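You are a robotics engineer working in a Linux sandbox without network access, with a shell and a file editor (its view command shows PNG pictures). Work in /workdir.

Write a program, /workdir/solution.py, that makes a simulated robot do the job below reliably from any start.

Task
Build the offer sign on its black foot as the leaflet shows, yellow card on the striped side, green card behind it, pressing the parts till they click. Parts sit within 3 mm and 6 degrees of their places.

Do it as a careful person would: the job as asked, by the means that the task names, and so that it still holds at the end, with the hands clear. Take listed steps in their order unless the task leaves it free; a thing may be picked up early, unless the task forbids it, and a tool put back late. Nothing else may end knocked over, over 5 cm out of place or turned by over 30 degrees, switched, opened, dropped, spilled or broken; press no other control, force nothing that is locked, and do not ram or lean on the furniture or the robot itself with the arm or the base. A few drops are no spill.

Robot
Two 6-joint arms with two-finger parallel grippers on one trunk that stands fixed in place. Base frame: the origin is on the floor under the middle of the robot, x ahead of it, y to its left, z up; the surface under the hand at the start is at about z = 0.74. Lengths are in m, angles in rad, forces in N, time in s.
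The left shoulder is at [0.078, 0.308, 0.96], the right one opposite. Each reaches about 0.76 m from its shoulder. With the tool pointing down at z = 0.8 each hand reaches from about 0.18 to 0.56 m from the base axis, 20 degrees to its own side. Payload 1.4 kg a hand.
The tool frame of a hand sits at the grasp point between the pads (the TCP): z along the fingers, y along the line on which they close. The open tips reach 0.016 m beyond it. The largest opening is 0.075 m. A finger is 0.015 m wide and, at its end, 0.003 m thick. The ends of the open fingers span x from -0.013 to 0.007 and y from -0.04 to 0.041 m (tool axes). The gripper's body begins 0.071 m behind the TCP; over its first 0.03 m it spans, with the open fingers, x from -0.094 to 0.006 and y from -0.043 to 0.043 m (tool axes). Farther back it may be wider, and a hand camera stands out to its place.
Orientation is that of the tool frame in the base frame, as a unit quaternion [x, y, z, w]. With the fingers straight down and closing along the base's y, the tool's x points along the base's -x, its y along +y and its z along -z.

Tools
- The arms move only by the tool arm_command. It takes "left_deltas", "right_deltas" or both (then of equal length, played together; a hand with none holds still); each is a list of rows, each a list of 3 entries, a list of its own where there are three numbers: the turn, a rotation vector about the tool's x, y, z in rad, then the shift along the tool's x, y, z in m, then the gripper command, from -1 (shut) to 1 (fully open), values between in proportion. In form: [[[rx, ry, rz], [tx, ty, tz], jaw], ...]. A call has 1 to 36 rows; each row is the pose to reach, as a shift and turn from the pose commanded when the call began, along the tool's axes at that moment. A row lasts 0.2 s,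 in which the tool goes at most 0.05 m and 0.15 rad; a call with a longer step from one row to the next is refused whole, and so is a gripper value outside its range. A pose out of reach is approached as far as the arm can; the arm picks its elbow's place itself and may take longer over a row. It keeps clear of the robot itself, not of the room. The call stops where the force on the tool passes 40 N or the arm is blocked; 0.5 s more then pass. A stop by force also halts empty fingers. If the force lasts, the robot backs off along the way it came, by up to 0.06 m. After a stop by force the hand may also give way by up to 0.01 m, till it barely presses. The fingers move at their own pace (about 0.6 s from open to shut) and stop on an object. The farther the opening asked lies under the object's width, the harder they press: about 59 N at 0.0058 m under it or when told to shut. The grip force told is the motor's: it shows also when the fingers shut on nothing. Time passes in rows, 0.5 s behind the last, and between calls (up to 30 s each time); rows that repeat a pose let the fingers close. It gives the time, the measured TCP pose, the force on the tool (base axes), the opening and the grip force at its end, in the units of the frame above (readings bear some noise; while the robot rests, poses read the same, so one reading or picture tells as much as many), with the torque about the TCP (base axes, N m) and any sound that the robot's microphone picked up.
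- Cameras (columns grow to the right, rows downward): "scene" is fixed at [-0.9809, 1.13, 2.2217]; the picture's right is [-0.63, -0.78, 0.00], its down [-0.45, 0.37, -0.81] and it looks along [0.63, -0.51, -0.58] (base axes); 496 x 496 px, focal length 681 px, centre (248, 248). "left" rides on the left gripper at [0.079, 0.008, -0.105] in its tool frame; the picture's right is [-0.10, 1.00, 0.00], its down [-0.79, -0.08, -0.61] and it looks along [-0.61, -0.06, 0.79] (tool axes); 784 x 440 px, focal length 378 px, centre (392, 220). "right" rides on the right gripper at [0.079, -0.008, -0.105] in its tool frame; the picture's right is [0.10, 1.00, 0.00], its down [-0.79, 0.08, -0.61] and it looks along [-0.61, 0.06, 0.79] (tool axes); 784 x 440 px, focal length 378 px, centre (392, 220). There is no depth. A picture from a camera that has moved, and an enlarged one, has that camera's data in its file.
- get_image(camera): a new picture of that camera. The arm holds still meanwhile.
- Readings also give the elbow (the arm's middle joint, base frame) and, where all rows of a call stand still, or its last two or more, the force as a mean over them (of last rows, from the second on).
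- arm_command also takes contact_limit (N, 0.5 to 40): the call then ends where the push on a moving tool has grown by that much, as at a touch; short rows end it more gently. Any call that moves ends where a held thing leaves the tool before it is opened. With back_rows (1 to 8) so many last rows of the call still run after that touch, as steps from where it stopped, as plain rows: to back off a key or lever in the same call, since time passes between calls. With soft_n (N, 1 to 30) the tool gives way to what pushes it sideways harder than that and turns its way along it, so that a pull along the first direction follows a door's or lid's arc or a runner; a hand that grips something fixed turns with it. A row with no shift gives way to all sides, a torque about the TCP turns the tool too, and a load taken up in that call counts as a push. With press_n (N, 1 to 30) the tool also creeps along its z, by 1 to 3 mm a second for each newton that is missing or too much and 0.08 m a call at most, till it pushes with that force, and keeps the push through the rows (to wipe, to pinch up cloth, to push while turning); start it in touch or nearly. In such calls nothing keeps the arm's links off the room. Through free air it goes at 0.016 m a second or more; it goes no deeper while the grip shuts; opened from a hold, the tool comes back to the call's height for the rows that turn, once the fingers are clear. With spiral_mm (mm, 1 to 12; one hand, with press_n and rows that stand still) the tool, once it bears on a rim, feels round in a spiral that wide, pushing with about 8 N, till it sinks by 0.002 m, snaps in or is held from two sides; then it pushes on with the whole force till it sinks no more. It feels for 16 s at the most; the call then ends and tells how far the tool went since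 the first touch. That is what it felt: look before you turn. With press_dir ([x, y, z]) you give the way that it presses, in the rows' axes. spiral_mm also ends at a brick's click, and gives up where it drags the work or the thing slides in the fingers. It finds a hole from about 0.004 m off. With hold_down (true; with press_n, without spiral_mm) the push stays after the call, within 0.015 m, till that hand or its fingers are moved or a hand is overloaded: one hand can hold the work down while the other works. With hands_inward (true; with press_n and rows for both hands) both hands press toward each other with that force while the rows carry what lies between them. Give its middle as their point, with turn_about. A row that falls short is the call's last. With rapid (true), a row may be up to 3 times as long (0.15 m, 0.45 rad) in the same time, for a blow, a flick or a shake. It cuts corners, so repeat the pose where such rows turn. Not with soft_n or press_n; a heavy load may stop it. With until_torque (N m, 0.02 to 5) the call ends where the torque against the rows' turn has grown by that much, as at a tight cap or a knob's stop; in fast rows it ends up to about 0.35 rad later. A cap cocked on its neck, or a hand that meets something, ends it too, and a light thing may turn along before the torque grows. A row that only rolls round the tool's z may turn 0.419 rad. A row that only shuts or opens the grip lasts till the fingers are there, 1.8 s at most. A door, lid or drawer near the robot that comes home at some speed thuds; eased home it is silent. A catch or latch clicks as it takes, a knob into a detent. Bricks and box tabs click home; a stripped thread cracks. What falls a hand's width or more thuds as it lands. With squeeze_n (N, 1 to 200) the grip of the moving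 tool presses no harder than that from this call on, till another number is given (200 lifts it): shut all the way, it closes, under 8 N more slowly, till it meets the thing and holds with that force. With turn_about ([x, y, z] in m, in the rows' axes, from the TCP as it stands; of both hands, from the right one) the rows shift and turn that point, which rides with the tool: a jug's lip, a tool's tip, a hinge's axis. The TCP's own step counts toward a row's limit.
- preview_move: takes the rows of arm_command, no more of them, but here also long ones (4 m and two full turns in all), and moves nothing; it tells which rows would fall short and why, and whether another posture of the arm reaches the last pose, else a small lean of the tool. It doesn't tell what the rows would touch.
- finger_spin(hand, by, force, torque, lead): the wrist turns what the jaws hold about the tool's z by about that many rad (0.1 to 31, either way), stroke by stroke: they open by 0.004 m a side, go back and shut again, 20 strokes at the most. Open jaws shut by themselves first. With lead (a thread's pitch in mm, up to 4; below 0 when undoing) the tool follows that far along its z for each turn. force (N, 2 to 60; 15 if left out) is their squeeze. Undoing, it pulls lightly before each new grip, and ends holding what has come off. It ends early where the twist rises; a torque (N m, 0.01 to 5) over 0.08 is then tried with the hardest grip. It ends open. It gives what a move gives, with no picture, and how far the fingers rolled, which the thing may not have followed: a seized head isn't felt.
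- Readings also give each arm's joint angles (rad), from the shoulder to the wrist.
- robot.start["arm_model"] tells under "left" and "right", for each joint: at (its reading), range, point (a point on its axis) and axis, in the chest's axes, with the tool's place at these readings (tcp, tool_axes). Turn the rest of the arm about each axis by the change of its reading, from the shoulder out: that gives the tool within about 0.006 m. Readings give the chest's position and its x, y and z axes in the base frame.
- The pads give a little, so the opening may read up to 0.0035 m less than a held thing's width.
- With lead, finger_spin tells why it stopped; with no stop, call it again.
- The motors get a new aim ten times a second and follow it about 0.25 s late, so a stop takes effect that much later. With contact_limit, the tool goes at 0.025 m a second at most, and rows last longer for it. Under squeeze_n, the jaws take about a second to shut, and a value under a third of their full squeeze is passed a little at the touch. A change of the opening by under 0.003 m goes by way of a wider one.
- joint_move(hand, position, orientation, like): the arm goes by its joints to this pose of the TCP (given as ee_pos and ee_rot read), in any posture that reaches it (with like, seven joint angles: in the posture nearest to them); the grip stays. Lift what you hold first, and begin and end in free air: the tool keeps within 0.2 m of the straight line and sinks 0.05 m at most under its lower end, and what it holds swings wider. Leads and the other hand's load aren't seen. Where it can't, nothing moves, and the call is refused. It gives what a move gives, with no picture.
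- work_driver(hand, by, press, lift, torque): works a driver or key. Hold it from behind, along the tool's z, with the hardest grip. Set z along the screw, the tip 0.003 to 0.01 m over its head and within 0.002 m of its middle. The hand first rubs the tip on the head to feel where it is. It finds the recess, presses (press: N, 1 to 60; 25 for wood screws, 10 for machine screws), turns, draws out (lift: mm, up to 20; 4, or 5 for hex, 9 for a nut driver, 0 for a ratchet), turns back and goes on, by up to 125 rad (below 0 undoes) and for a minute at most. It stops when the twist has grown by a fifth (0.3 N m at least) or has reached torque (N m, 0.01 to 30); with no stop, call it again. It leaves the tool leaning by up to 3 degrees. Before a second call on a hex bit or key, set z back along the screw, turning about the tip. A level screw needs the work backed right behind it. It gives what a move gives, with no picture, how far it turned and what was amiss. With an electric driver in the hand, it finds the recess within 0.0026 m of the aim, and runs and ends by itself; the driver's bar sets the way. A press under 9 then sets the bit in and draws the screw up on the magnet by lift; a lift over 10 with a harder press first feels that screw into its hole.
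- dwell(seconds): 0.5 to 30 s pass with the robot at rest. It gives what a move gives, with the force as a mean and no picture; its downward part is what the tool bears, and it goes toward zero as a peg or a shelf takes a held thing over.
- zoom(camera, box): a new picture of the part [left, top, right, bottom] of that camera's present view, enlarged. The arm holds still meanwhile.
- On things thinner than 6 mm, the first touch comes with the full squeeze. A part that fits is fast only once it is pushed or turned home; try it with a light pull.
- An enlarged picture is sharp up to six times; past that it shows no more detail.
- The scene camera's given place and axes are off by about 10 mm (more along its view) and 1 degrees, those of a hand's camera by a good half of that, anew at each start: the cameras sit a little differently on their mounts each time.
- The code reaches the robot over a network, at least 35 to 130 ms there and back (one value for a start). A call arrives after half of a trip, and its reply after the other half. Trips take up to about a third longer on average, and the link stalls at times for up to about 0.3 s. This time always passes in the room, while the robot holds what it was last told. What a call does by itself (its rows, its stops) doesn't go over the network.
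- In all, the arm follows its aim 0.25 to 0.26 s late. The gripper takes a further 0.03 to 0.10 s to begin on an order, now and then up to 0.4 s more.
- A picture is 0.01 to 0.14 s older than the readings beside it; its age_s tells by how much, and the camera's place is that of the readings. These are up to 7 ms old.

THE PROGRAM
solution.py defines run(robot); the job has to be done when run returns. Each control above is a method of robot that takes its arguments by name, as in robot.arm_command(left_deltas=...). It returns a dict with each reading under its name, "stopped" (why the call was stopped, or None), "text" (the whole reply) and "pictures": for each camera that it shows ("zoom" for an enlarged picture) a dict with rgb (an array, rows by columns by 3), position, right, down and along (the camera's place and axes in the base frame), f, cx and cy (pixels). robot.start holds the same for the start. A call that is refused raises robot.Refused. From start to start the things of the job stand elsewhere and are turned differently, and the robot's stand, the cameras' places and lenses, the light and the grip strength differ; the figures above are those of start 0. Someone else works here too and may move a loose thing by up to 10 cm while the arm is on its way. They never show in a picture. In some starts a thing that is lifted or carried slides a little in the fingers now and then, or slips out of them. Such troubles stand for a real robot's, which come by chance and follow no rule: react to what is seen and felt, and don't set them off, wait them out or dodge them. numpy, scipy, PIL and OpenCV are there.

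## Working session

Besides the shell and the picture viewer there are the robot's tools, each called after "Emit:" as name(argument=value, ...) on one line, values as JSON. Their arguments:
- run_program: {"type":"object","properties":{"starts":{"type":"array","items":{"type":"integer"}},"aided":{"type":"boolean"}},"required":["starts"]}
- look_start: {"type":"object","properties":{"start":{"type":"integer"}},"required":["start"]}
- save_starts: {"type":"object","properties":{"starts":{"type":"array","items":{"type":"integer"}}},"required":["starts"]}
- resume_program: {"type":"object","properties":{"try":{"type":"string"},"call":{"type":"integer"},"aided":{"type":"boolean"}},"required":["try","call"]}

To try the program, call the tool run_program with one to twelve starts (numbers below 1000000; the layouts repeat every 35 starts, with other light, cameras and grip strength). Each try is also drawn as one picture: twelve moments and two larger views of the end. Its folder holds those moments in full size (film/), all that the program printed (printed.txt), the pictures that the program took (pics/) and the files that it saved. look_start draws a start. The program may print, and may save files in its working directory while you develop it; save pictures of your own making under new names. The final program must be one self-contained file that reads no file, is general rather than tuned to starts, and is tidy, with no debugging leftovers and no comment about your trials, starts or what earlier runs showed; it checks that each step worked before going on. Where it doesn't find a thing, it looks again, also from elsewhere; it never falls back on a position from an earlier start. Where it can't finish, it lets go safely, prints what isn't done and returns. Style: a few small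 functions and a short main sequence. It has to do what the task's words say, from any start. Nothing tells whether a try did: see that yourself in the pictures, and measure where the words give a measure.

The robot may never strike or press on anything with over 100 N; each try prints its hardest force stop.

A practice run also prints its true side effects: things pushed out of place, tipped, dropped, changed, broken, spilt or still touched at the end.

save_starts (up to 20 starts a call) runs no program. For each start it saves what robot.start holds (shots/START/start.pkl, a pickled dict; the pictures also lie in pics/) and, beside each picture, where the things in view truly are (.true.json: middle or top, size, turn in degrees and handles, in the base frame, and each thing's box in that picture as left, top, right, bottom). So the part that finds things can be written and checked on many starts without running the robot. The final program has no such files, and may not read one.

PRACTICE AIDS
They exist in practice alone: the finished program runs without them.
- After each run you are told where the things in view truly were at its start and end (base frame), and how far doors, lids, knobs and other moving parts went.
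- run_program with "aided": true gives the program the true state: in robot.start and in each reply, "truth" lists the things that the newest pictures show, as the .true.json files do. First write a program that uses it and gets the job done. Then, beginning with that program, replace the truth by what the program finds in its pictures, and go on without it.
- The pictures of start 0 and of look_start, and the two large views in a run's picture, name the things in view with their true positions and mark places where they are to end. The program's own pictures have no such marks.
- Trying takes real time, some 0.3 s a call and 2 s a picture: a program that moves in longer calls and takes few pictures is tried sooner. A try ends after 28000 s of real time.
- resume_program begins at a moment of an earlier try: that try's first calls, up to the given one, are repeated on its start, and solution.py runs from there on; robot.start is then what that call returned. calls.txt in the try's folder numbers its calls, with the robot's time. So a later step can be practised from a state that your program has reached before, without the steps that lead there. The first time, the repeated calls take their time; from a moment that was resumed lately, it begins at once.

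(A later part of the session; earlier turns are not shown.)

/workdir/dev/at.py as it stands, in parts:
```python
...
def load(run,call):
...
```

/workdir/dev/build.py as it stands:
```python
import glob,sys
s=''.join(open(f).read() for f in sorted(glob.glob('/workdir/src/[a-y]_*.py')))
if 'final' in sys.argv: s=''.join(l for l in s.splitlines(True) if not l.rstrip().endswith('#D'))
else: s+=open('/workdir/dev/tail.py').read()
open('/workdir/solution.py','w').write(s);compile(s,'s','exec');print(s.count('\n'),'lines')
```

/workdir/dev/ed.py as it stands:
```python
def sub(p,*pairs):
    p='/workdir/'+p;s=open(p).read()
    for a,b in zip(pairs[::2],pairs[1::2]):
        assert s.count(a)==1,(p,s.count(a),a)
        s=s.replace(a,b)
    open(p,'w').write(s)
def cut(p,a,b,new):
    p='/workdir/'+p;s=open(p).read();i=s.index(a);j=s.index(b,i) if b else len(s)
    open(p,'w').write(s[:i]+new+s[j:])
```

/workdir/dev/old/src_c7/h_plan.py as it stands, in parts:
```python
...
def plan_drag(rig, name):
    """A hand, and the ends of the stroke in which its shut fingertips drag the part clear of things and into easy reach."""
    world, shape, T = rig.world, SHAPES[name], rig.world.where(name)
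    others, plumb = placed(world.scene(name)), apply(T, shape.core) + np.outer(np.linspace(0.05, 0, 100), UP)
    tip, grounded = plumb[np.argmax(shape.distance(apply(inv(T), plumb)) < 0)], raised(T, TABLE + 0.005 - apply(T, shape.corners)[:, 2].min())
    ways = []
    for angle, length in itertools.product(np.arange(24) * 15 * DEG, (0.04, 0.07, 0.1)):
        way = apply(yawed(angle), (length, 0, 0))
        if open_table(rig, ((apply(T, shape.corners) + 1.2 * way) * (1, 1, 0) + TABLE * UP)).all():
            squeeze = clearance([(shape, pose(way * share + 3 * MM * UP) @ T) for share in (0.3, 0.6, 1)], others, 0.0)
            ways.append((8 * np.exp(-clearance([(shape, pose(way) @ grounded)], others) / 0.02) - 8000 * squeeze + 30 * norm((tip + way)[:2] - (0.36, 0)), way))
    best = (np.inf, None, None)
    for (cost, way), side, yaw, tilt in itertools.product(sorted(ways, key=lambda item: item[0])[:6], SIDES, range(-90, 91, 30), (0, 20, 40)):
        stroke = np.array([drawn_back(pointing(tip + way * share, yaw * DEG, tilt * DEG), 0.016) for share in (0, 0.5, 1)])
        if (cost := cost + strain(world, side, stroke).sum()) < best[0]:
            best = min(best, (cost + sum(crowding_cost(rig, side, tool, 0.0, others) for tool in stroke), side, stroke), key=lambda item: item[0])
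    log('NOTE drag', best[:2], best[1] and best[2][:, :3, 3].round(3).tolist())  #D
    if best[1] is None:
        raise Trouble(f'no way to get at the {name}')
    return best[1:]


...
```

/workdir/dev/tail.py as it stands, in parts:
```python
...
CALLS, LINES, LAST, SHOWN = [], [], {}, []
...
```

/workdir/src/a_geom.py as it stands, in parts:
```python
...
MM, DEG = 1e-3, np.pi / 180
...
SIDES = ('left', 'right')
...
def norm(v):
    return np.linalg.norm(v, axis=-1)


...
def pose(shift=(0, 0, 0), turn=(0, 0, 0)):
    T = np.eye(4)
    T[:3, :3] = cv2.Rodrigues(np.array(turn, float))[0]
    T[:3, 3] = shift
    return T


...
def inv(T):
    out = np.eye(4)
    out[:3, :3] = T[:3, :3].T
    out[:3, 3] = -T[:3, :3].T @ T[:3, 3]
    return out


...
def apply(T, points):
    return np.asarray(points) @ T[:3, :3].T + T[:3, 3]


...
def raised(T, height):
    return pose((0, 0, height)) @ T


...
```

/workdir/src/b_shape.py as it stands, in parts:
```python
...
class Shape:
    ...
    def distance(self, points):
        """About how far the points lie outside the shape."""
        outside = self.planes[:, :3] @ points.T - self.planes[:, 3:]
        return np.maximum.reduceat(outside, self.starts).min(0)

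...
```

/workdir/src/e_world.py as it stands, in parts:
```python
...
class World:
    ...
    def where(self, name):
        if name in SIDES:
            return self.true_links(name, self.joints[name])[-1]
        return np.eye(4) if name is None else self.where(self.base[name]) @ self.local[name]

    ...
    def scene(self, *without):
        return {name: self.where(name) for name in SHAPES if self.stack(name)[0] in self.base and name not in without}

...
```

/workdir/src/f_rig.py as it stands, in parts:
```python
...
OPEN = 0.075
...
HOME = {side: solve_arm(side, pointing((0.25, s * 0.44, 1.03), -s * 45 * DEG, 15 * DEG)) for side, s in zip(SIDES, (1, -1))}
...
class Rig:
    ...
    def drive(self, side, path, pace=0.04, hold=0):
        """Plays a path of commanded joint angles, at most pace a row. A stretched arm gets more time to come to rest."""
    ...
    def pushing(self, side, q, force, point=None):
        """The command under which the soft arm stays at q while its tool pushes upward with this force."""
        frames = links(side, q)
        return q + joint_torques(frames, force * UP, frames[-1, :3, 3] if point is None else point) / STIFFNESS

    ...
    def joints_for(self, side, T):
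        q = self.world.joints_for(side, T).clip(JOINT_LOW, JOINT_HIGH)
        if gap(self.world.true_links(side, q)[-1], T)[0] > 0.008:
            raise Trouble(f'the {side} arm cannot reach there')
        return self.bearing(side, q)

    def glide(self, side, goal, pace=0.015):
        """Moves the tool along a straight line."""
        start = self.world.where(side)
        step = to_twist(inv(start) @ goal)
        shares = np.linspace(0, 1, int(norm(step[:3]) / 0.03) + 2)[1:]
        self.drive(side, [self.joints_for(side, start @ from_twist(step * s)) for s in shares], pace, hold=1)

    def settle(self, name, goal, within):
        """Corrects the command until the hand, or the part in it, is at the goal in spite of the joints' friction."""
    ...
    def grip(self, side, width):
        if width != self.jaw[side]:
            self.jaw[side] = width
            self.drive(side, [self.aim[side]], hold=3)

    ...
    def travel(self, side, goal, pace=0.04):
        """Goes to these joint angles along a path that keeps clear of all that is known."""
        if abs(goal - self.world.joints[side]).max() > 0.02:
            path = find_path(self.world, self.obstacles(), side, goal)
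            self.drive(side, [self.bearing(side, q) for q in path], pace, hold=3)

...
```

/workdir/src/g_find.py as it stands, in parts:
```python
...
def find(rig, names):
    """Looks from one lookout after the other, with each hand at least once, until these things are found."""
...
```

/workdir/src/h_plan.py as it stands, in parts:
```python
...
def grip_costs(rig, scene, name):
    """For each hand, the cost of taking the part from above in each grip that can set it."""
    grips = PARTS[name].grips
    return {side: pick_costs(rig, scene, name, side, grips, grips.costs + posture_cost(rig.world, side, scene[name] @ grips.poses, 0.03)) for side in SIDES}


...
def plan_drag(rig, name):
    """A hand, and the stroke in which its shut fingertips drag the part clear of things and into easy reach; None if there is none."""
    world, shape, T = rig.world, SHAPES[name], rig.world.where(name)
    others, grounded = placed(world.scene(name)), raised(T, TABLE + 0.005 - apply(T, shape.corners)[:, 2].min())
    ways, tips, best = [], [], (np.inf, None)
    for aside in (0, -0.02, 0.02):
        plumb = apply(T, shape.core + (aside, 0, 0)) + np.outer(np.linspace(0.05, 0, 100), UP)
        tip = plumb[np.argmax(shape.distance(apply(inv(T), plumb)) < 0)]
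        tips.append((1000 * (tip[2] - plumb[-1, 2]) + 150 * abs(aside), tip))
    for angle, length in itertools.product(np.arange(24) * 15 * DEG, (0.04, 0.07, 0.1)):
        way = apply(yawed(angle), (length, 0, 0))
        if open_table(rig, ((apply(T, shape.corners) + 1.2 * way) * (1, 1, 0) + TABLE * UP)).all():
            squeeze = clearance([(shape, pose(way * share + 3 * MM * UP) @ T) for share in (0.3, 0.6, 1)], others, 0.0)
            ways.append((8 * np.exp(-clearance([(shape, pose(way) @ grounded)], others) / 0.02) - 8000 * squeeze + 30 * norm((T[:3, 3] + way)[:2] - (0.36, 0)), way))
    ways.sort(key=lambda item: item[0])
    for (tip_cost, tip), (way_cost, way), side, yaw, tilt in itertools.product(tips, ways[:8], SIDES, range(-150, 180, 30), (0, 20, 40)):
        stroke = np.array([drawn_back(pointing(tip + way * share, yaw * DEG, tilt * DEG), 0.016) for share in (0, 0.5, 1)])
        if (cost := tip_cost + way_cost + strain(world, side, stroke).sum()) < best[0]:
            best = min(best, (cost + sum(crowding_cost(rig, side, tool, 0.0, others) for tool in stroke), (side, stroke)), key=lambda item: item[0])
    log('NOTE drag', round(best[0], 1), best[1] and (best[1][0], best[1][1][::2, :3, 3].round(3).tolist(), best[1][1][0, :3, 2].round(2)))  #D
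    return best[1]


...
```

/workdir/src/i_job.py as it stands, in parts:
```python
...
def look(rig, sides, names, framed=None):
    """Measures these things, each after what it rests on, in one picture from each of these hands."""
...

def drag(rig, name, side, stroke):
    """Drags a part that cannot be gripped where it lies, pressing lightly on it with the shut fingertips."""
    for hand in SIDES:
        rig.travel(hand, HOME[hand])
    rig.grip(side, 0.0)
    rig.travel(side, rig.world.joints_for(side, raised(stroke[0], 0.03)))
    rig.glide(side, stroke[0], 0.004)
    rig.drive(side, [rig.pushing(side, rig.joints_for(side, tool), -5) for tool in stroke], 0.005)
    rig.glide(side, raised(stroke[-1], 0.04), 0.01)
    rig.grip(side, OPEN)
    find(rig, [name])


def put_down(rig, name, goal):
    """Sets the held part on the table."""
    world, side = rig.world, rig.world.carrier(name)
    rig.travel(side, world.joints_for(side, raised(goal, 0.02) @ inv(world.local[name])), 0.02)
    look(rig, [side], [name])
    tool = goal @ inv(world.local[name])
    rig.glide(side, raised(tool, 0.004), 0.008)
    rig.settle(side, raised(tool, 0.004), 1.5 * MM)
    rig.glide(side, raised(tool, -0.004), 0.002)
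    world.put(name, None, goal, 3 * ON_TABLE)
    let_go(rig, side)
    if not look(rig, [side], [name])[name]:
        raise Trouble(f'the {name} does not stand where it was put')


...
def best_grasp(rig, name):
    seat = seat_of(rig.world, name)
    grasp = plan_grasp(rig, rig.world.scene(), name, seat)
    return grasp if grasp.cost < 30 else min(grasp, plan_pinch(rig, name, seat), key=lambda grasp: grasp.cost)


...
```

Emit:
run_program(starts=[128,138,110,106])

```text
start 128: the program ran to its end; ended at 430 s after 184 calls; force stops 0; side effects: none; picture: runs/047_start128/film.png
truly, at the start (base frame, m): sign foot middle [0.577, -0.133, 0.757], turned -132.0 degrees; pointer arrow middle [0.622, 0.019, 0.751], turned -71.0 degrees; green offer card middle [0.437, 0.122, 0.782], turned -90.0 degrees; yellow offer card middle [0.482, 0.122, 0.782], turned -90.0 degrees; sign stem middle [0.465, -0.124, 0.784], turned -63.0 degrees; card frame middle [0.546, 0.121, 0.817], turned -90.0 degrees; top rail middle [0.372, -0.116, 0.75], turned -131.0 degrees; sale star middle [0.342, 0.059, 0.771], turned 87.0 degrees; parts block middle [0.496, 0.122, 0.758], turned -90.0 degrees
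truly, at the end (base frame, m): sign foot middle [0.577, -0.133, 0.757], turned -132.0 degrees; pointer arrow middle [0.638, 0.027, 0.751], turned -72.0 degrees; green offer card middle [0.437, 0.122, 0.782], turned -90.0 degrees; yellow offer card middle [0.482, 0.122, 0.782], turned -90.0 degrees; sign stem middle [0.577, -0.133, 0.8], turned -42.0 degrees; card frame middle [0.546, 0.121, 0.817], turned -90.0 degrees; top rail middle [0.372, -0.116, 0.75], turned -131.0 degrees; sale star middle [0.342, 0.059, 0.771], turned 87.0 degrees
Not set: arrow, frame, green card, yellow card, rail, star (no way to take hold of the arrow).

start 138: the program ran to its end; ended at 600 s after 364 calls; force stops 0; side effects: none; picture: runs/047_start138/film.png
truly, at the start (base frame, m): sign foot middle [0.385, 0.059, 0.757], turned -120.0 degrees; pointer arrow middle [0.316, -0.129, 0.751], turned 174.0 degrees; green offer card middle [0.308, 0.219, 0.782], turned -91.0 degrees; yellow offer card middle [0.353, 0.218, 0.782], turned -91.0 degrees; sign stem middle [0.43, -0.048, 0.784], turned -76.0 degrees; card frame middle [0.416, 0.216, 0.817], turned -91.0 degrees; sale star middle [0.23, -0.17, 0.771], turned -82.0 degrees; parts block middle [0.366, 0.218, 0.758], turned -91.0 degrees; number two block middle [0.46, -0.294, 0.756], turned -85.0 degrees; offer sign leaflet middle [0.622, 0.066, 0.873], turned -85.0 degrees; number three block middle [0.532, -0.294, 0.756], turned -91.0 degrees; number nine block middle [0.46, -0.357, 0.756], turned -94.0 degrees; number six block middle [0.532, -0.357, 0.756], turned -94.0 degrees; number eight block middle [0.604, -0.294, 0.756], turned -91.0 degrees; number seven block middle [0.46,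 -0.42, 0.756], turned -99.0 degrees; number one block middle [0.604, -0.357, 0.756], turned -83.0 degrees
truly, at the end (base frame, m): sign foot middle [0.385, 0.029, 0.757], turned -135.0 degrees; pointer arrow middle [0.366, 0.011, 0.785], turned -136.0 degrees; green offer card middle [0.388, 0.025, 0.892], turned -136.0 degrees; yellow offer card middle [0.383, 0.032, 0.892], turned -136.0 degrees; sign stem middle [0.385, 0.029, 0.8], turned -45.0 degrees; card frame middle [0.385, 0.029, 0.884], turned 44.0 degrees; top rail middle [0.385, 0.029, 0.94], turned 44.0 degrees; sale star middle [0.385, 0.029, 0.973], turned -136.0 degrees; number seven block middle [0.46, -0.42, 0.756], turned -99.0 degrees; number nine block middle [0.46, -0.357, 0.756], turned -94.0 degrees; parts block middle [0.366, 0.217, 0.758], turned -91.0 degrees; number two block middle [0.46, -0.294, 0.756], turned -85.0 degrees; number one block middle [0.532, -0.42, 0.756], turned -83.0 degrees; number six block middle [0.532, -0.357, 0.756], turned -94.0 degrees; number three block middle [0.532, -0.294, 0.756], turned -91.0 degrees
The sign is built.

start 110: the program ran to its end; ended at 586 s after 348 calls; force stops 0; side effects: none; picture: runs/047_start110/film.png
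truly, at the start (base frame, m): sign foot middle [0.578, 0.02, 0.757], turned 4.0 degrees; pointer arrow middle [0.4, 0.118, 0.751], turned -150.0 degrees; green offer card middle [0.488, 0.21, 0.782], turned -86.0 degrees; yellow offer card middle [0.533, 0.214, 0.782], turned -86.0 degrees; sign stem middle [0.476, 0.032, 0.784], turned -106.0 degrees; card frame middle [0.596, 0.219, 0.817], turned -86.0 degrees; top rail middle [0.479, -0.156, 0.75], turned 170.0 degrees; sale star middle [0.691, 0.105, 0.771], turned 75.0 degrees; number two block middle [0.66, -0.294, 0.756], turned -85.0 degrees
truly, at the end (base frame, m): sign foot middle [0.407, -0.007, 0.757], turned 104.0 degrees; pointer arrow middle [0.4, 0.02, 0.785], turned 104.0 degrees; green offer card middle [0.403, -0.007, 0.892], turned -76.0 degrees; yellow offer card middle [0.411, -0.005, 0.892], turned -76.0 degrees; sign stem middle [0.407, -0.007, 0.8], turned -166.0 degrees; card frame middle [0.407, -0.007, 0.884], turned -76.0 degrees; top rail middle [0.407, -0.007, 0.94], turned -76.0 degrees; sale star middle [0.407, -0.007, 0.973], turned 104.0 degrees
The sign is built.

start 106: the program ran to its end; ended at 523 s after 321 calls; force stops 0; side effects: none; picture: runs/047_start106/film.png
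truly, at the start (base frame, m): sign foot middle [0.483, -0.098, 0.757], turned -72.0 degrees; pointer arrow middle [0.331, 0.074, 0.751], turned -10.0 degrees; green offer card middle [0.418, 0.062, 0.782], turned -92.0 degrees; yellow offer card middle [0.463, 0.06, 0.782], turned -92.0 degrees; sign stem middle [0.343, -0.074, 0.784], turned -64.0 degrees; card frame middle [0.527, 0.058, 0.817], turned -92.0 degrees; top rail middle [0.51, -0.334, 0.75], turned 10.0 degrees; sale star middle [0.317, -0.258, 0.771], turned 24.0 degrees; parts block middle [0.477, 0.06, 0.758], turned -92.0 degrees; number two block middle [0.56, -0.444, 0.756], turned -85.0 degrees; offer sign leaflet middle [0.73, -0.123, 0.873], turned -93.0 degrees; number nine block middle [0.56, -0.507, 0.756], turned -94.0 degrees; number three block middle [0.632, -0.444, 0.756], turned -91.0 degrees
truly, at the end (base frame, m): sign foot middle [0.422, -0.152, 0.757], turned 15.0 degrees; pointer arrow middle [0.448, -0.146, 0.785], turned 14.0 degrees; green offer card middle [0.421, -0.148, 0.892], turned -166.0 degrees; yellow offer card middle [0.422, -0.157, 0.892], turned -166.0 degrees; sign stem middle [0.422, -0.152, 0.8], turned -76.0 degrees; card frame middle [0.422, -0.152, 0.884], turned -166.0 degrees; top rail middle [0.422, -0.152, 0.94], turned 14.0 degrees; sale star middle [0.422, -0.152, 0.973], turned 14.0 degrees; number two block middle [0.56, -0.444, 0.756], turned -85.0 degrees; number nine block middle [0.56, -0.507, 0.756], turned -94.0 degrees; number seven block middle [0.56, -0.57, 0.756], turned -99.0 degrees
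The sign is built.
```

```bash
cd /workdir && python3 dev/sum.py 4 | cut -c1-700; python3 - <<'E'
import pickle,numpy as np
np.set_printoptions(precision=3,suppress=True,linewidth=200)
s,C=pickle.load(open('runs/047_start128/calls.pkl','rb'))
for k in range(50,66):
    n,a,r=C[k]
    if n=='arm_command':
        side=list(a)[0][:-7]
        print(k+1,side,len(a[side+'_deltas']),np.array(r[side+'_ee_pos']),r[side+'_contact_force'],r[side+'_gripper_width'])
E
```

```text
047_start106 | foot@16 3.5r0 footmove | stem@37 1.1r20 ~stem@49 x1 | arrow@70 4.1r0 ~stem@110 x2 | frame@124 7.5l35 tight1.5@124 x1 | green@165 1.3r25 ~frame@206 x1 | yello@206 4.5r50 tight0.9@208 tight3.4@220 ~frame@253 x1 | rail@253 1.2r30 x1 | star@287 3.6r10 tight1.8@289 tight3.0@301 x1 | 321 calls cpu 72
047_start110 | foot@26 6.9l35 ~foot@31 
   <31 TROUBLE foot the foot is not where it was> | foot@39 3.7r25 footmove tight3.3@52 ~foot@56 | stem@64 1.1r25 x1 | arrow@104 2.5l25 tight1.0@119 x1 | frame@151 7.4l25 tight2.7@153 x1 | green@189 2.1l30 tight0.3@203 ~frame@230 x1 | yello@230 5.1l40 ~frame@272 x1 | rail@272 1.9r25 x1 | star@308 14.3l45 x1 | 348 calls cpu 94
047_start128 | stem@16 1.0r25 x1 
   <50 NOTE drag 23.1 ('right', [[0.612, 0.016, 0.774], [0.525, -0.034, 0.774]], array([ 0.56,  0.32, -0.77]))> 
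   <63 TROUBLE arrow no way to take hold of the arrow> 
   <69 NOTE drag 23.1 ('right', [[0.614, 0.016, 0.773], [0.527, -0.034, 0.773]], array([ 0.56,  0.32, -0.77]))> 
   <83 TROUBLE arrow no way to take hold of the arrow> 
   <89 NOTE drag 23.4 ('right', [[0.615, 0.017, 0.774], [0.528, -0.033, 0.774]], array([ 0.56,  0.32, -0.77]))> 
   <103 TROUBLE arrow no way to take hold of the arrow> 
   <109 NOTE drag 23.6 ('right', [[0.617, 0.018, 0.774], [0.53, -0.032, 0.774]], array([ 0.56,  0.32, -0.77]))> 
   <123 TROUBLE arrow no way to take hold of the arrow> 
   <129 NOTE drag 24.0 ('right', [[0.619, 0.02, 0.774], [0.533, -0.03, 0.774]], array([ 0.56,  0.32, -0.77]))> 
   <143 TROUBLE arrow no way to take hold of the arrow> 
   <149 NOTE drag 24.8 ('right', [[0.622, 0.021, 0.774], [0.535, -0.029, 0.774]], array([ 0.56,  0.32, -0.77]))> 
   <163 TROUBLE arrow no way to take hold of the arrow> 
   <169 NOTE drag 25.6 ('right', [[0.624, 0.022, 0.774], [0.604, -0.013, 0.774]], array([ 0.56,  0.32, -0.77]))> 
   <182 TROUBLE arrow no way to take hold of the arrow> | 184 calls cpu 106
047_start138 
   <16 NOTE drag 17.3 ('left', [[0.203, 0.107, 0.767], [0.3, 0.082, 0.767]], array([ 0.,  0., -1.]))> | foot@29 2.9r40 footmove | stem@53 1.2r35 x1 | arrow@92 2.8l20 x2 | frame@159 4.6l25 tight0.7@161 x1 | green@193 1.5r35 ~green@200 x1 | yello@246 5.1r50 ~yello@254 ~frame@287 x1 | rail@287 1.1r25 tight2.2@302 x1 | star@326 12.2r50 x1 | 364 calls cpu 86
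51 left 21 [0.249 0.44  1.03 ] [-0.1, 0.1, 0.8] 0.0749
52 right 22 [ 0.25 -0.44  1.03] [0.5, -0.2, -0.2] 0.031
53 right 4 [ 0.251 -0.44   1.03 ] [0.7, 1.1, 0.7] 0.0
54 right 26 [0.609 0.024 0.81 ] [-2.4, -1.9, 0.7] 0.0
55 right 10 [0.609 0.025 0.781] [0.4, 0.4, 0.8] 0.0
56 right 36 [ 0.513 -0.031  0.76 ] [1.6, 1.9, 1.3] 0.0
57 right 10 [ 0.521 -0.028  0.812] [0.0, -0.3, -0.3] 0.0
58 right 4 [ 0.522 -0.027  0.814] [0.9, 0.9, 0.9] 0.0751
59 right 14 [ 0.269 -0.14   1.039] [-0.4, -1.1, -0.7] 0.0751
62 left 13 [0.267 0.14  1.042] [-0.4, 0.4, -0.1] 0.0749
```

```bash
cd /workdir && PYTHONPATH=dev:$PYTHONPATH python3 - <<'E'
from ed import *
sub('src/h_plan.py','''    ways, tips, best = [], [], (np.inf, None)
    for aside in (0, -0.02, 0.02):
''','''    ways, tips, best = [], [], (np.inf, None)
    for aside in (-0.02, 0.02) if name == 'rail' else (0,):
''','''        tip = plumb[np.argmax(shape.distance(apply(inv(T), plumb)) < 0)]
        tips.append((1000 * (tip[2] - plumb[-1, 2]) + 150 * abs(aside), tip))
''','''        tips.append(plumb[np.argmax(shape.distance(apply(inv(T), plumb)) < 0)])
''',"for (tip_cost, tip), (way_cost, way), side, yaw, tilt in itertools.product(tips, ways[:8], SIDES, range(-150, 180, 30), (0, 20, 40)):",
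"for tip, (cost, way), side, yaw, tilt in itertools.product(tips, ways[:8], SIDES, range(-160, 180, 20), (0, 20, 35, 48)):",
"cost := tip_cost + way_cost + strain","cost := cost + strain")
cut('src/i_job.py','def drag(','def put_down(','''def drag(rig, name, side, stroke):
    """Drags a part that cannot be gripped where it lies, pressing lightly on it with the shut fingertips."""
    world, planned = rig.world, rig.world.where(name)
    for hand in SIDES:
        rig.travel(hand, HOME[hand])
    rig.grip(side, 0.0)
    rig.travel(side, world.joints_for(side, raised(stroke[0], 0.03)))
    look(rig, [side], [name])
    shift = world.where(name)[:3, 3] - planned[:3, 3]
    if norm(shift) < 0.015:
        stroke = pose(shift) @ stroke
        rig.glide(side, raised(stroke[0], 0.006), 0.005)
        rig.settle(side, raised(stroke[0], 0.006), 2 * MM)
        rig.drive(side, [rig.pushing(side, rig.joints_for(side, tool), -5) for tool in stroke], 0.005)
        rig.glide(side, raised(stroke[-1], 0.04), 0.01)
    rig.travel(side, HOME[side])
    rig.grip(side, OPEN)
    find(rig, [name])


''')
E
python3 dev/build.py; cat > /tmp/t1.py <<'E'
import sys,time;sys.path.insert(0,'/workdir/dev')
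from at import *
for run,call,name in (('047_start128',50,'arrow'),('045_start128',52,'arrow'),('045_start138',17,'rail')):
    G,rig=load(run,call);globals().update({k:v for k,v in G.items() if k not in('run','call','name')});w=rig.world;T=w.where(name);print(name,T[:3,3],T[:3,0])
    print({s:c.min() for s,c in grip_costs(rig,{name:T},name).items()},{s:c.min() for s,c in grip_costs(rig,w.scene(),name).items()})
    t=time.time();g=best_grasp(rig,name);print(g.cost,g.side,time.time()-t);t=time.time();plan_drag(rig,name);print(time.time()-t,*LINES,sep='\n')
E
python3 /tmp/t1.py
```

```text
1880 lines
arrow [0.614 0.04  0.74 ] [ 0.325 -0.946 -0.002]
{'left': np.float64(3.4855517132902167), 'right': np.float64(inf)} {'left': np.float64(3.4855517132902167), 'right': np.float64(inf)}
34.81174699652536 left 2.4237661361694336
0.39770054817199707
[0]   pinch left 3 15 2.6 34.8
[0]   pinch left 3 14 5.9 38.1
[0]   pinch left 2 4 7.0 38.9
[0] NOTE drag 8.3 ('left', [[0.606, 0.043, 0.775], [0.509, 0.018, 0.775]], array([ 0.54, -0.2 , -0.82]))
arrow [0.613 0.04  0.74 ] [ 0.322 -0.947 -0.   ]
{'left': np.float64(3.5921203589573287), 'right': np.float64(inf)} {'left': np.float64(3.5921203589573287), 'right': np.float64(inf)}
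34.91464028461949 left 2.317357301712036
0.40037035942077637
[0]   pinch left 3 15 2.7 34.9
[0]   pinch left 3 14 6.2 38.4
[0]   pinch left 2 4 7.2 39.1
[0] NOTE drag 8.3 ('left', [[0.604, 0.044, 0.775], [0.507, 0.018, 0.775]], array([ 0.54, -0.2 , -0.82]))
rail [0.198 0.091 0.74 ] [0.245 0.97  0.001]
{'left': np.float64(inf), 'right': np.float64(inf)} {'left': np.float64(inf), 'right': np.float64(inf)}
inf None 0.42842793464660645
5.688708782196045
[0] NOTE drag 8.8 ('left', [[0.203, 0.11, 0.767], [0.299, 0.084, 0.767]], array([ 0.,  0., -1.]))
```

Emit:
run_program(starts=[163,108,109,111,112,113,114,115,116,117,118,119])

```text
start 163: the program ran to its end; ended at 618 s after 302 calls; force stops 0; side effects: sg arrow is still touched; picture: runs/048_start163/film.png
truly, at the start (base frame, m): sign foot middle [0.577, -0.133, 0.757], turned -132.0 degrees; pointer arrow middle [0.622, 0.019, 0.751], turned -71.0 degrees; green offer card middle [0.437, 0.122, 0.782], turned -90.0 degrees; yellow offer card middle [0.482, 0.122, 0.782], turned -90.0 degrees; sign stem middle [0.465, -0.124, 0.784], turned -63.0 degrees; card frame middle [0.546, 0.121, 0.817], turned -90.0 degrees; top rail middle [0.372, -0.116, 0.75], turned -131.0 degrees; sale star middle [0.342, 0.059, 0.771], turned 87.0 degrees; number two block middle [0.61, -0.394, 0.756], turned -85.0 degrees; number nine block middle [0.61, -0.457, 0.756], turned -94.0 degrees; parts block middle [0.496, 0.122, 0.758], turned -90.0 degrees; number three block middle [0.682, -0.394, 0.756], turned -91.0 degrees
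truly, at the end (base frame, m): sign foot middle [0.577, -0.133, 0.757], turned -132.0 degrees; green offer card middle [0.437, 0.122, 0.782], turned -90.0 degrees; yellow offer card middle [0.482, 0.122, 0.782], turned -90.0 degrees; sign stem middle [0.577, -0.133, 0.8], turned -42.0 degrees; card frame middle [0.546, 0.121, 0.817], turned -90.0 degrees; top rail middle [0.372, -0.115, 0.75], turned -131.0 degrees; sale star middle [0.342, 0.059, 0.771], turned 87.0 degrees
Not set: arrow, frame, green card, yellow card, rail, star (could not find the arrow).

start 108: the program ran to its end; ended at 587 s after 333 calls; force stops 0; side effects: none; picture: runs/048_start108/film.png
truly, at the start (base frame, m): sign foot middle [0.471, -0.164, 0.757], turned -15.0 degrees; pointer arrow middle [0.345, -0.09, 0.751], turned 4.0 degrees; green offer card middle [0.43, 0.004, 0.782], turned -95.0 degrees; yellow offer card middle [0.474, 0.0, 0.782], turned -95.0 degrees; sign stem middle [0.343, -0.194, 0.784], turned -91.0 degrees; card frame middle [0.538, -0.006, 0.817], turned -95.0 degrees; top rail middle [0.514, -0.303, 0.75], turned 44.0 degrees; sale star middle [0.308, 0.053, 0.771], turned -124.0 degrees; number two block middle [0.56, -0.494, 0.756], turned -85.0 degrees; parts block middle [0.488, -0.001, 0.758], turned -95.0 degrees; number nine block middle [0.56, -0.557, 0.756], turned -94.0 degrees; number three block middle [0.632, -0.494, 0.756], turned -91.0 degrees; offer sign leaflet middle [0.713, -0.133, 0.873], turned -86.0 degrees; number six block middle [0.632, -0.557, 0.756], turned -94.0 degrees; number seven block middle [0.56, -0.62, 0.756], turned -99.0 degrees
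truly, at the end (base frame, m): sign foot middle [0.468, -0.166, 0.757], turned -14.0 degrees; pointer arrow middle [0.493, -0.172, 0.785], turned -14.0 degrees; green offer card middle [0.469, -0.162, 0.892], turned 166.0 degrees; yellow offer card middle [0.467, -0.17, 0.892], turned 166.0 degrees; sign stem middle [0.468, -0.166, 0.8], turned -14.0 degrees; card frame middle [0.468, -0.166, 0.884], turned -14.0 degrees; top rail middle [0.468, -0.166, 0.94], turned -14.0 degrees; sale star middle [0.468, -0.166, 0.973], turned -14.0 degrees; number two block middle [0.56, -0.494, 0.756], turned -85.0 degrees; number nine block middle [0.56, -0.557, 0.756], turned -94.0 degrees
The sign is built.

start 109: the program ran to its end; ended at 577 s after 316 calls; force stops 0; side effects: none; picture: runs/048_start109/film.png
truly, at the start (base frame, m): sign foot middle [0.411, 0.039, 0.757], turned 87.0 degrees; pointer arrow middle [0.247, 0.187, 0.751], turned -45.0 degrees; green offer card middle [0.333, 0.227, 0.782], turned -90.0 degrees; yellow offer card middle [0.378, 0.227, 0.782], turned -90.0 degrees; sign stem middle [0.351, -0.082, 0.784], turned -122.0 degrees; card frame middle [0.442, 0.227, 0.817], turned -90.0 degrees; top rail middle [0.361, -0.177, 0.75], turned 124.0 degrees; sale star middle [0.301, 0.082, 0.771], turned -52.0 degrees; number two block middle [0.51, -0.294, 0.756], turned -85.0 degrees; parts block middle [0.392, 0.227, 0.758], turned -90.0 degrees; number nine block middle [0.51, -0.357, 0.756], turned -94.0 degrees; offer sign leaflet middle [0.597, 0.057, 0.873], turned -93.0 degrees; number seven block middle [0.51, -0.42, 0.756], turned -99.0 degrees; number one block middle [0.582, -0.42, 0.756], turned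 -83.0 degrees
truly, at the end (base frame, m): sign foot middle [0.411, 0.039, 0.757], turned 87.0 degrees; pointer arrow middle [0.412, 0.066, 0.785], turned 87.0 degrees; green offer card middle [0.407, 0.039, 0.892], turned -93.0 degrees; sign stem middle [0.411, 0.039, 0.8], turned -92.0 degrees; card frame middle [0.411, 0.039, 0.884], turned -93.0 degrees; top rail middle [0.411, 0.039, 0.94], turned 87.0 degrees; sale star middle [0.411, 0.039, 0.973], turned -93.0 degrees; number seven block middle [0.51, -0.42, 0.756], turned -99.0 degrees; parts block middle [0.392, 0.227, 0.758], turned -90.0 degrees; number nine block middle [0.51, -0.357, 0.756], turned -94.0 degrees; number two block middle [0.51, -0.294, 0.756], turned -85.0 degrees; number one block middle [0.582, -0.42, 0.756], turned -83.0 degrees; number six block middle [0.582, -0.357, 0.756], turned -94.0 degrees
The sign is built.

start 111: the program ran to its end; ended at 469 s after 274 calls; force stops 0; side effects: none; picture: runs/048_start111/film.png
truly, at the start (base frame, m): sign foot middle [0.442, -0.158, 0.757], turned 116.0 degrees; pointer arrow middle [0.271, 0.026, 0.751], turned 95.0 degrees; green offer card middle [0.362, 0.02, 0.782], turned -97.0 degrees; yellow offer card middle [0.407, 0.015, 0.782], turned -97.0 degrees; sign stem middle [0.415, -0.311, 0.784], turned -117.0 degrees; card frame middle [0.47, 0.007, 0.817], turned -97.0 degrees; top rail middle [0.295, -0.241, 0.75], turned -77.0 degrees; sale star middle [0.563, -0.026, 0.771], turned -95.0 degrees; number two block middle [0.51, -0.494, 0.756], turned -85.0 degrees; parts block middle [0.42, 0.013, 0.758], turned -97.0 degrees; number nine block middle [0.51, -0.557, 0.756], turned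 -94.0 degrees; number three block middle [0.582, -0.494, 0.756], turned -91.0 degrees
truly, at the end (base frame, m): sign foot middle [0.441, -0.158, 0.757], turned 116.0 degrees; pointer arrow middle [0.429, -0.134, 0.785], turned 116.0 degrees; green offer card middle [0.438, -0.159, 0.892], turned -64.0 degrees; yellow offer card middle [0.445, -0.156, 0.892], turned -64.0 degrees; sign stem middle [0.441, -0.158, 0.8], turned -64.0 degrees; card frame middle [0.441, -0.158, 0.884], turned 117.0 degrees; top rail middle [0.441, -0.158, 0.94], turned 116.0 degrees; sale star middle [0.441, -0.158, 0.973], turned -63.0 degrees; number two block middle [0.51, -0.494, 0.756], turned -85.0 degrees; number nine block middle [0.51, -0.557, 0.756], turned -94.0 degrees; number seven block middle [0.51, -0.62, 0.756], turned -99.0 degrees; number three block middle [0.582, -0.494, 0.756], turned -91.0 degrees; number six block middle [0.582, -0.557, 0.756], turned -94.0 degrees
The sign is built.

start 112: the program ran to its end; ended at 311 s after 151 calls; force stops 0; side effects: none; picture: runs/048_start112/film.png
truly, at the start (base frame, m): sign foot middle [0.435, -0.054, 0.757], turned -88.0 degrees; pointer arrow middle [0.273, 0.034, 0.751], turned -127.0 degrees; green offer card middle [0.42, 0.118, 0.782], turned -100.0 degrees; yellow offer card middle [0.465, 0.111, 0.782], turned -100.0 degrees; sign stem middle [0.361, -0.061, 0.784], turned -68.0 degrees; card frame middle [0.527, 0.1, 0.817], turned -100.0 degrees; top rail middle [0.43, -0.201, 0.75], turned 122.0 degrees; sale star middle [0.323, 0.178, 0.771], turned -168.0 degrees; parts block middle [0.478, 0.108, 0.758], turned -100.0 degrees; number two block middle [0.51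, -0.394, 0.756], turned -85.0 degrees; number three block middle [0.582, -0.394, 0.756], turned -91.0 degrees; number nine block middle [0.51, -0.457, 0.756], turned -94.0 degrees; offer sign leaflet middle [0.707, -0.036, 0.873], turned -82.0 degrees; number six block middle [0.582, -0.457, 0.756], turned -94.0 degrees; number eight block middle [0.654, -0.394, 0.756], turned -91.0 degrees; number seven block middle [0.51, -0.52, 0.756], turned -99.0 degrees
truly, at the end (base frame, m): sign foot middle [0.435, -0.054, 0.757], turned -88.0 degrees; pointer arrow middle [0.436, -0.08, 0.785], turned -87.0 degrees; green offer card middle [0.42, 0.118, 0.782], turned -100.0 degrees; yellow offer card middle [0.465, 0.111, 0.782], turned -100.0 degrees; sign stem middle [0.435, -0.054, 0.8], turned -87.0 degrees; card frame middle [0.274, 0.085, 0.793], turned -61.0 degrees; top rail middle [0.43, -0.201, 0.75], turned 122.0 degrees; sale star middle [0.323, 0.178, 0.771], turned -168.0 degrees; number nine block middle [0.51, -0.457, 0.756], turned -94.0 degrees; number two block middle [0.51, -0.394, 0.756], turned -85.0 degrees; number seven block middle [0.51, -0.52, 0.756], turned -99.0 degrees; number six block middle [0.582, -0.457, 0.756], turned -94.0 degrees; number three block middle [0.582, -0.394, 0.756], turned -91.0 degrees; number one block middle [0.582, -0.52, 0.756], turned -83.0 degrees
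Not set: frame, green card, yellow card, rail, star (no free way for the left arm).

start 113: the program ran to its end; ended at 498 s after 298 calls; force stops 0; side effects: none; picture: runs/048_start113/film.png
truly, at the start (base frame, m): sign foot middle [0.45, -0.014, 0.757], turned -152.0 degrees; pointer arrow middle [0.299, 0.029, 0.751], turned 27.0 degrees; green offer card middle [0.393, 0.167, 0.782], turned -99.0 degrees; yellow offer card middle [0.437, 0.159, 0.782], turned -99.0 degrees; sign stem middle [0.491, -0.138, 0.784], turned -124.0 degrees; card frame middle [0.5, 0.149, 0.817], turned -99.0 degrees; top rail middle [0.354, -0.152, 0.75], turned -176.0 degrees; sale star middle [0.312, 0.239, 0.771], turned 29.0 degrees; number two block middle [0.51, -0.344, 0.756], turned -85.0 degrees; parts block middle [0.45, 0.157, 0.758], turned -99.0 degrees; number nine block middle [0.51, -0.407, 0.756], turned -94.0 degrees; number three block middle [0.582, -0.344, 0.756], turned -91.0 degrees; offer sign leaflet middle [0.696, -0.068, 0.873], turned -103.0 degrees; number six block middle [0.582, -0.407, 0.756], turned -94.0 degrees; number seven block middle [0.51, -0.47, 0.756], turned -99.0 degrees
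truly, at the end (base frame, m): sign foot middle [0.45, -0.014, 0.757], turned -152.0 degrees; pointer arrow middle [0.427, -0.026, 0.785], turned -151.0 degrees; green offer card middle [0.453, -0.018, 0.892], turned -151.0 degrees; yellow offer card middle [0.448, -0.01, 0.892], turned -151.0 degrees; sign stem middle [0.45, -0.014, 0.8], turned -61.0 degrees; card frame middle [0.45, -0.014, 0.884], turned 29.0 degrees; top rail middle [0.45, -0.014, 0.94], turned -152.0 degrees; sale star middle [0.45, -0.014, 0.973], turned -151.0 degrees; number nine block middle [0.51, -0.407, 0.756], turned -94.0 degrees; number seven block middle [0.51, -0.47, 0.756], turned -99.0 degrees; number two block middle [0.51, -0.344, 0.756], turned -85.0 degrees; number six block middle [0.582, -0.407, 0.756], turned -94.0 degrees; number one block middle [0.582, -0.47, 0.756], turned -83.0 degrees; number three block middle [0.582, -0.344, 0.756], turned -91.0 degrees; parts block middle [0.45, 0.157, 0.758], turned -99.0 degrees
The sign is built.

start 114: the program ran to its end; ended at 537 s after 324 calls; force stops 0; side effects: none; picture: runs/048_start114/film.png
truly, at the start (base frame, m): sign foot middle [0.48, -0.087, 0.757], turned -108.0 degrees; green offer card middle [0.393, 0.075, 0.782], turned -92.0 degrees; yellow offer card middle [0.438, 0.074, 0.782], turned -92.0 degrees; sign stem middle [0.397, -0.264, 0.784], turned -62.0 degrees; card frame middle [0.502, 0.072, 0.817], turned -92.0 degrees; top rail middle [0.273, -0.178, 0.75], turned 20.0 degrees; sale star middle [0.469, -0.244, 0.771], turned 72.0 degrees; number two block middle [0.51, -0.444, 0.756], turned -85.0 degrees; number nine block middle [0.51, -0.507, 0.756],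 turned -94.0 degrees; number three block middle [0.582, -0.444, 0.756], turned -91.0 degrees; number six block middle [0.582, -0.507, 0.756], turned -94.0 degrees; offer sign leaflet middle [0.71, -0.17, 0.873], turned -94.0 degrees; number seven block middle [0.51, -0.57, 0.756], turned -99.0 degrees; number eight block middle [0.654, -0.444, 0.756], turned -91.0 degrees; parts block middle [0.452, 0.073, 0.758], turned -92.0 degrees; number one block middle [0.582, -0.57, 0.756], turned -83.0 degrees
truly, at the end (base frame, m): sign foot middle [0.408, -0.103, 0.757], turned 135.0 degrees; pointer arrow middle [0.389, -0.084, 0.785], turned 135.0 degrees; green offer card middle [0.405, -0.106, 0.892], turned -44.0 degrees; yellow offer card middle [0.411, -0.1, 0.892], turned -44.0 degrees; sign stem middle [0.408, -0.103, 0.8], turned -135.0 degrees; card frame middle [0.408, -0.103, 0.884], turned -44.0 degrees; top rail middle [0.408, -0.103, 0.94], turned 136.0 degrees; sale star middle [0.408, -0.103, 0.973], turned -44.0 degrees; number two block middle [0.51, -0.444, 0.756], turned -85.0 degrees; number nine block middle [0.51, -0.507, 0.756], turned -94.0 degrees; number seven block middle [0.51, -0.57, 0.756], turned -99.0 degrees; number three block middle [0.582, -0.444, 0.756], turned -91.0 degrees; number six block middle [0.582, -0.507, 0.756], turned -94.0 degrees
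The sign is built.

start 115: the program ran to its end; ended at 485 s after 307 calls; force stops 0; side effects: none; picture: runs/048_start115/film.png
truly, at the start (base frame, m): sign foot middle [0.457, -0.097, 0.757], turned 117.0 degrees; pointer arrow middle [0.321, -0.029, 0.751], turned 178.0 degrees; green offer card middle [0.413, 0.067, 0.782], turned -93.0 degrees; yellow offer card middle [0.458, 0.065, 0.782], turned -93.0 degrees; sign stem middle [0.407, -0.229, 0.784], turned -67.0 degrees; card frame middle [0.522, 0.062, 0.817], turned -93.0 degrees; top rail middle [0.333, -0.172, 0.75], turned 54.0 degrees; sale star middle [0.294, 0.07, 0.771], turned -144.0 degrees; number two block middle [0.56, -0.444, 0.756], turned -85.0 degrees; parts block middle [0.472, 0.064, 0.758], turned -93.0 degrees; number nine block middle [0.56, -0.507, 0.756], turned -94.0 degrees; number three block middle [0.632, -0.444, 0.756], turned -91.0 degrees; offer sign leaflet middle [0.736, -0.143, 0.873], turned -75.0 degrees
truly, at the end (base frame, m): sign foot middle [0.44, -0.09, 0.757], turned 150.0 degrees; pointer arrow middle [0.417, -0.077, 0.785], turned 149.0 degrees; green offer card middle [0.437, -0.094, 0.892], turned -30.0 degrees; yellow offer card middle [0.442, -0.087, 0.892], turned -30.0 degrees; sign stem middle [0.44, -0.09, 0.8], turned -120.0 degrees; card frame middle [0.44, -0.09, 0.884], turned -30.0 degrees; top rail middle [0.44, -0.09, 0.94], turned -30.0 degrees; sale star middle [0.44, -0.09, 0.973], turned -30.0 degrees; parts block middle [0.472, 0.064, 0.758], turned -93.0 degrees; offer sign leaflet middle [0.736, -0.143, 0.873], turned -75.0 degrees
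The sign is built.
The right hand stays where it is: the right arm cannot reach there.

start 116: the program ran to its end; ended at 610 s after 344 calls; force stops 0; side effects: none; picture: runs/048_start116/film.png
truly, at the start (base frame, m): sign foot middle [0.449, -0.13, 0.757], turned -98.0 degrees; pointer arrow middle [0.283, 0.029, 0.751], turned 53.0 degrees; green offer card middle [0.398, 0.036, 0.782], turned -97.0 degrees; yellow offer card middle [0.442, 0.031, 0.782], turned -97.0 degrees; sign stem middle [0.391, -0.27, 0.784], turned -110.0 degrees; card frame middle [0.506, 0.023, 0.817], turned -97.0 degrees; top rail middle [0.528, -0.361, 0.75], turned -117.0 degrees; sale star middle [0.551, -0.171, 0.771], turned 71.0 degrees; number two block middle [0.51, -0.494, 0.756], turned -85.0 degrees; number nine block middle [0.51, -0.557, 0.756], turned -94.0 degrees; number three block middle [0.582, -0.494, 0.756], turned -91.0 degrees; number seven block middle [0.51, -0.62, 0.756], turned -99.0 degrees; number six block middle [0.582, -0.557, 0.756], turned -94.0 degrees; number eight block middle [0.654, -0.494, 0.756], turned -91.0 degrees; number one block middle [0.582, -0.62, 0.756], turned -83.0 degrees; number one block middle [0.654, -0.557, 0.756], turned -83.0 degrees
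truly, at the end (base frame, m): sign foot middle [0.29, -0.123, 0.757], turned 30.0 degrees; pointer arrow middle [0.314, -0.11, 0.785], turned 30.0 degrees; green offer card middle [0.288, -0.119, 0.892], turned -150.0 degrees; yellow offer card middle [0.293, -0.126, 0.892], turned -150.0 degrees; sign stem middle [0.29, -0.123, 0.8], turned 30.0 degrees; card frame middle [0.29, -0.123, 0.884], turned -150.0 degrees; top rail middle [0.29, -0.123, 0.94], turned -150.0 degrees; sale star middle [0.29, -0.123, 0.973], turned 30.0 degrees; number two block middle [0.51, -0.494, 0.756], turned -85.0 degrees; number nine block middle [0.51, -0.557, 0.756], turned -94.0 degrees; number seven block middle [0.51, -0.62, 0.756], turned -99.0 degrees; number three block middle [0.582, -0.494, 0.756], turned -91.0 degrees; number six block middle [0.582, -0.557, 0.756], turned -94.0 degrees
The sign is built.

start 117: the program ran to its end; ended at 535 s after 299 calls; force stops 0; side effects: none; picture: runs/048_start117/film.png
truly, at the start (base frame, m): sign foot middle [0.478, -0.172, 0.757], turned 83.0 degrees; pointer arrow middle [0.469, -0.06, 0.751], turned -166.0 degrees; green offer card middle [0.428, 0.054, 0.782], turned -91.0 degrees; yellow offer card middle [0.473, 0.053, 0.782], turned -91.0 degrees; sign stem middle [0.398, -0.117, 0.784], turned -128.0 degrees; card frame middle [0.536, 0.052, 0.817], turned -91.0 degrees; top rail middle [0.299, -0.143, 0.75], turned 142.0 degrees; sale star middle [0.392, -0.288, 0.771], turned -81.0 degrees; number two block middle [0.51, -0.444, 0.756], turned -85.0 degrees; number nine block middle [0.51, -0.507, 0.756], turned -94.0 degrees; number three block middle [0.582, -0.444, 0.756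], turned -91.0 degrees; number seven block middle [0.51, -0.57, 0.756], turned -99.0 degrees; number six block middle [0.582, -0.507, 0.756], turned -94.0 degrees; number eight block middle [0.654, -0.444, 0.756], turned -91.0 degrees; parts block middle [0.486, 0.053, 0.758], turned -91.0 degrees; number one block middle [0.582, -0.57, 0.756], turned -83.0 degrees
truly, at the end (base frame, m): sign foot middle [0.284, -0.003, 0.757], turned -120.0 degrees; pointer arrow middle [0.27, -0.026, 0.785], turned -120.0 degrees; green offer card middle [0.288, -0.006, 0.892], turned -120.0 degrees; yellow offer card middle [0.281, -0.001, 0.892], turned -120.0 degrees; sign stem middle [0.284, -0.003, 0.8], turned -120.0 degrees; card frame middle [0.284, -0.003, 0.884], turned -120.0 degrees; top rail middle [0.284, -0.003, 0.94], turned -120.0 degrees; sale star middle [0.284, -0.003, 0.973], turned 60.0 degrees; number two block middle [0.51, -0.444, 0.756], turned -85.0 degrees; number nine block middle [0.51, -0.507, 0.756], turned -94.0 degrees; number seven block middle [0.51, -0.57, 0.756], turned -99.0 degrees; number three block middle [0.582, -0.444, 0.756], turned -91.0 degrees; number six block middle [0.582, -0.507, 0.756], turned -94.0 degrees
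The sign is built.

start 118: the program ran to its end; ended at 532 s after 271 calls; force stops 0; side effects: sg arrow is still touched; picture: runs/048_start118/film.png
truly, at the start (base frame, m): sign foot middle [0.366, -0.158, 0.757], turned -166.0 degrees; pointer arrow middle [0.255, 0.003, 0.751], turned 14.0 degrees; green offer card middle [0.42, -0.009, 0.782], turned -93.0 degrees; yellow offer card middle [0.465, -0.011, 0.782], turned -93.0 degrees; sign stem middle [0.341, -0.265, 0.784], turned -109.0 degrees; card frame middle [0.529, -0.015, 0.817], turned -93.0 degrees; top rail middle [0.48, -0.301, 0.75], turned 161.0 degrees; sale star middle [0.235, -0.207, 0.771], turned -113.0 degrees; number two block middle [0.51, -0.494, 0.756], turned -85.0 degrees; number nine block middle [0.51, -0.557, 0.756], turned -94.0 degrees; number three block middle [0.582, -0.494, 0.756], turned -91.0 degrees; number seven block middle [0.51, -0.62, 0.756], turned -99.0 degrees; number six block middle [0.582, -0.557, 0.756], turned -94.0 degrees; number eight block middle [0.654, -0.494, 0.756], turned -91.0 degrees; number one block middle [0.582, -0.62, 0.756], turned -83.0 degrees; number one block middle [0.654, -0.557, 0.756], turned -83.0 degrees
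truly, at the end (base frame, m): sign foot middle [0.366, -0.158, 0.757], turned -166.0 degrees; pointer arrow middle [0.297, 0.141, 1.049], turned -14.0 degrees; green offer card middle [0.42, -0.009, 0.782], turned -93.0 degrees; yellow offer card middle [0.465, -0.011, 0.782], turned -93.0 degrees; sign stem middle [0.366, -0.158, 0.8], turned -76.0 degrees; card frame middle [0.529, -0.015, 0.817], turned -93.0 degrees; top rail middle [0.48, -0.301, 0.75], turned 161.0 degrees; sale star middle [0.235, -0.207, 0.771], turned -113.0 degrees; number two block middle [0.51, -0.494, 0.756], turned -85.0 degrees; parts block middle [0.479, -0.012, 0.758], turned -93.0 degrees; number nine block middle [0.51, -0.557, 0.756], turned -94.0 degrees; number seven block middle [0.51, -0.62, 0.756], turned -99.0 degrees; number three block middle [0.582, -0.494, 0.756], turned -91.0 degrees; number six block middle [0.582, -0.557, 0.756], turned -94.0 degrees
Not set: arrow, frame, green card, yellow card, rail, star (there is no room for the left arm).
The left hand stays where it is: no free way for the left arm.

start 119: the program ran to its end; ended at 576 s after 365 calls; force stops 0; side effects: none; picture: runs/048_start119/film.png
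truly, at the start (base frame, m): sign foot middle [0.515, -0.094, 0.757], turned -99.0 degrees; pointer arrow middle [0.312, -0.044, 0.751], turned 119.0 degrees; green offer card middle [0.447, 0.082, 0.782], turned -96.0 degrees; yellow offer card middle [0.491, 0.078, 0.782], turned -96.0 degrees; sign stem middle [0.405, -0.155, 0.784], turned -79.0 degrees; card frame middle [0.555, 0.071, 0.817], turned -96.0 degrees; top rail middle [0.371, -0.239, 0.75], turned -127.0 degrees; sale star middle [0.6, -0.096, 0.771], turned 73.0 degrees; number two block middle [0.56, -0.394, 0.756], turned -85.0 degrees; number nine block middle [0.56, -0.457, 0.756], turned -94.0 degrees; number three block middle [0.632, -0.394, 0.756], turned -91.0 degrees; number seven block middle [0.56, -0.52, 0.756], turned -99.0 degrees; number six block middle [0.632, -0.457, 0.756], turned -94.0 degrees; parts block middle [0.505, 0.076, 0.758], turned -96.0 degrees; number eight block middle [0.704, -0.394, 0.756], turned -91.0 degrees; number one block middle [0.632, -0.52, 0.756], turned -83.0 degrees
truly, at the end (base frame, m): sign foot middle [0.445, -0.066, 0.757], turned 179.0 degrees; pointer arrow middle [0.419, -0.066, 0.785], turned 179.0 degrees; green offer card middle [0.445, -0.07, 0.892], turned 179.0 degrees; yellow offer card middle [0.445, -0.062, 0.892], turned -1.0 degrees; sign stem middle [0.445, -0.066, 0.8], turned -1.0 degrees; card frame middle [0.445, -0.066, 0.884], turned 180.0 degrees; top rail middle [0.445, -0.066, 0.94], turned 179.0 degrees; sale star middle [0.445, -0.066, 0.973], turned -1.0 degrees; number nine block middle [0.56, -0.457, 0.756], turned -94.0 degrees; number two block middle [0.56, -0.394, 0.756], turned -85.0 degrees; number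 seven block middle [0.56, -0.52, 0.756], turned -99.0 degrees
The sign is built.
```

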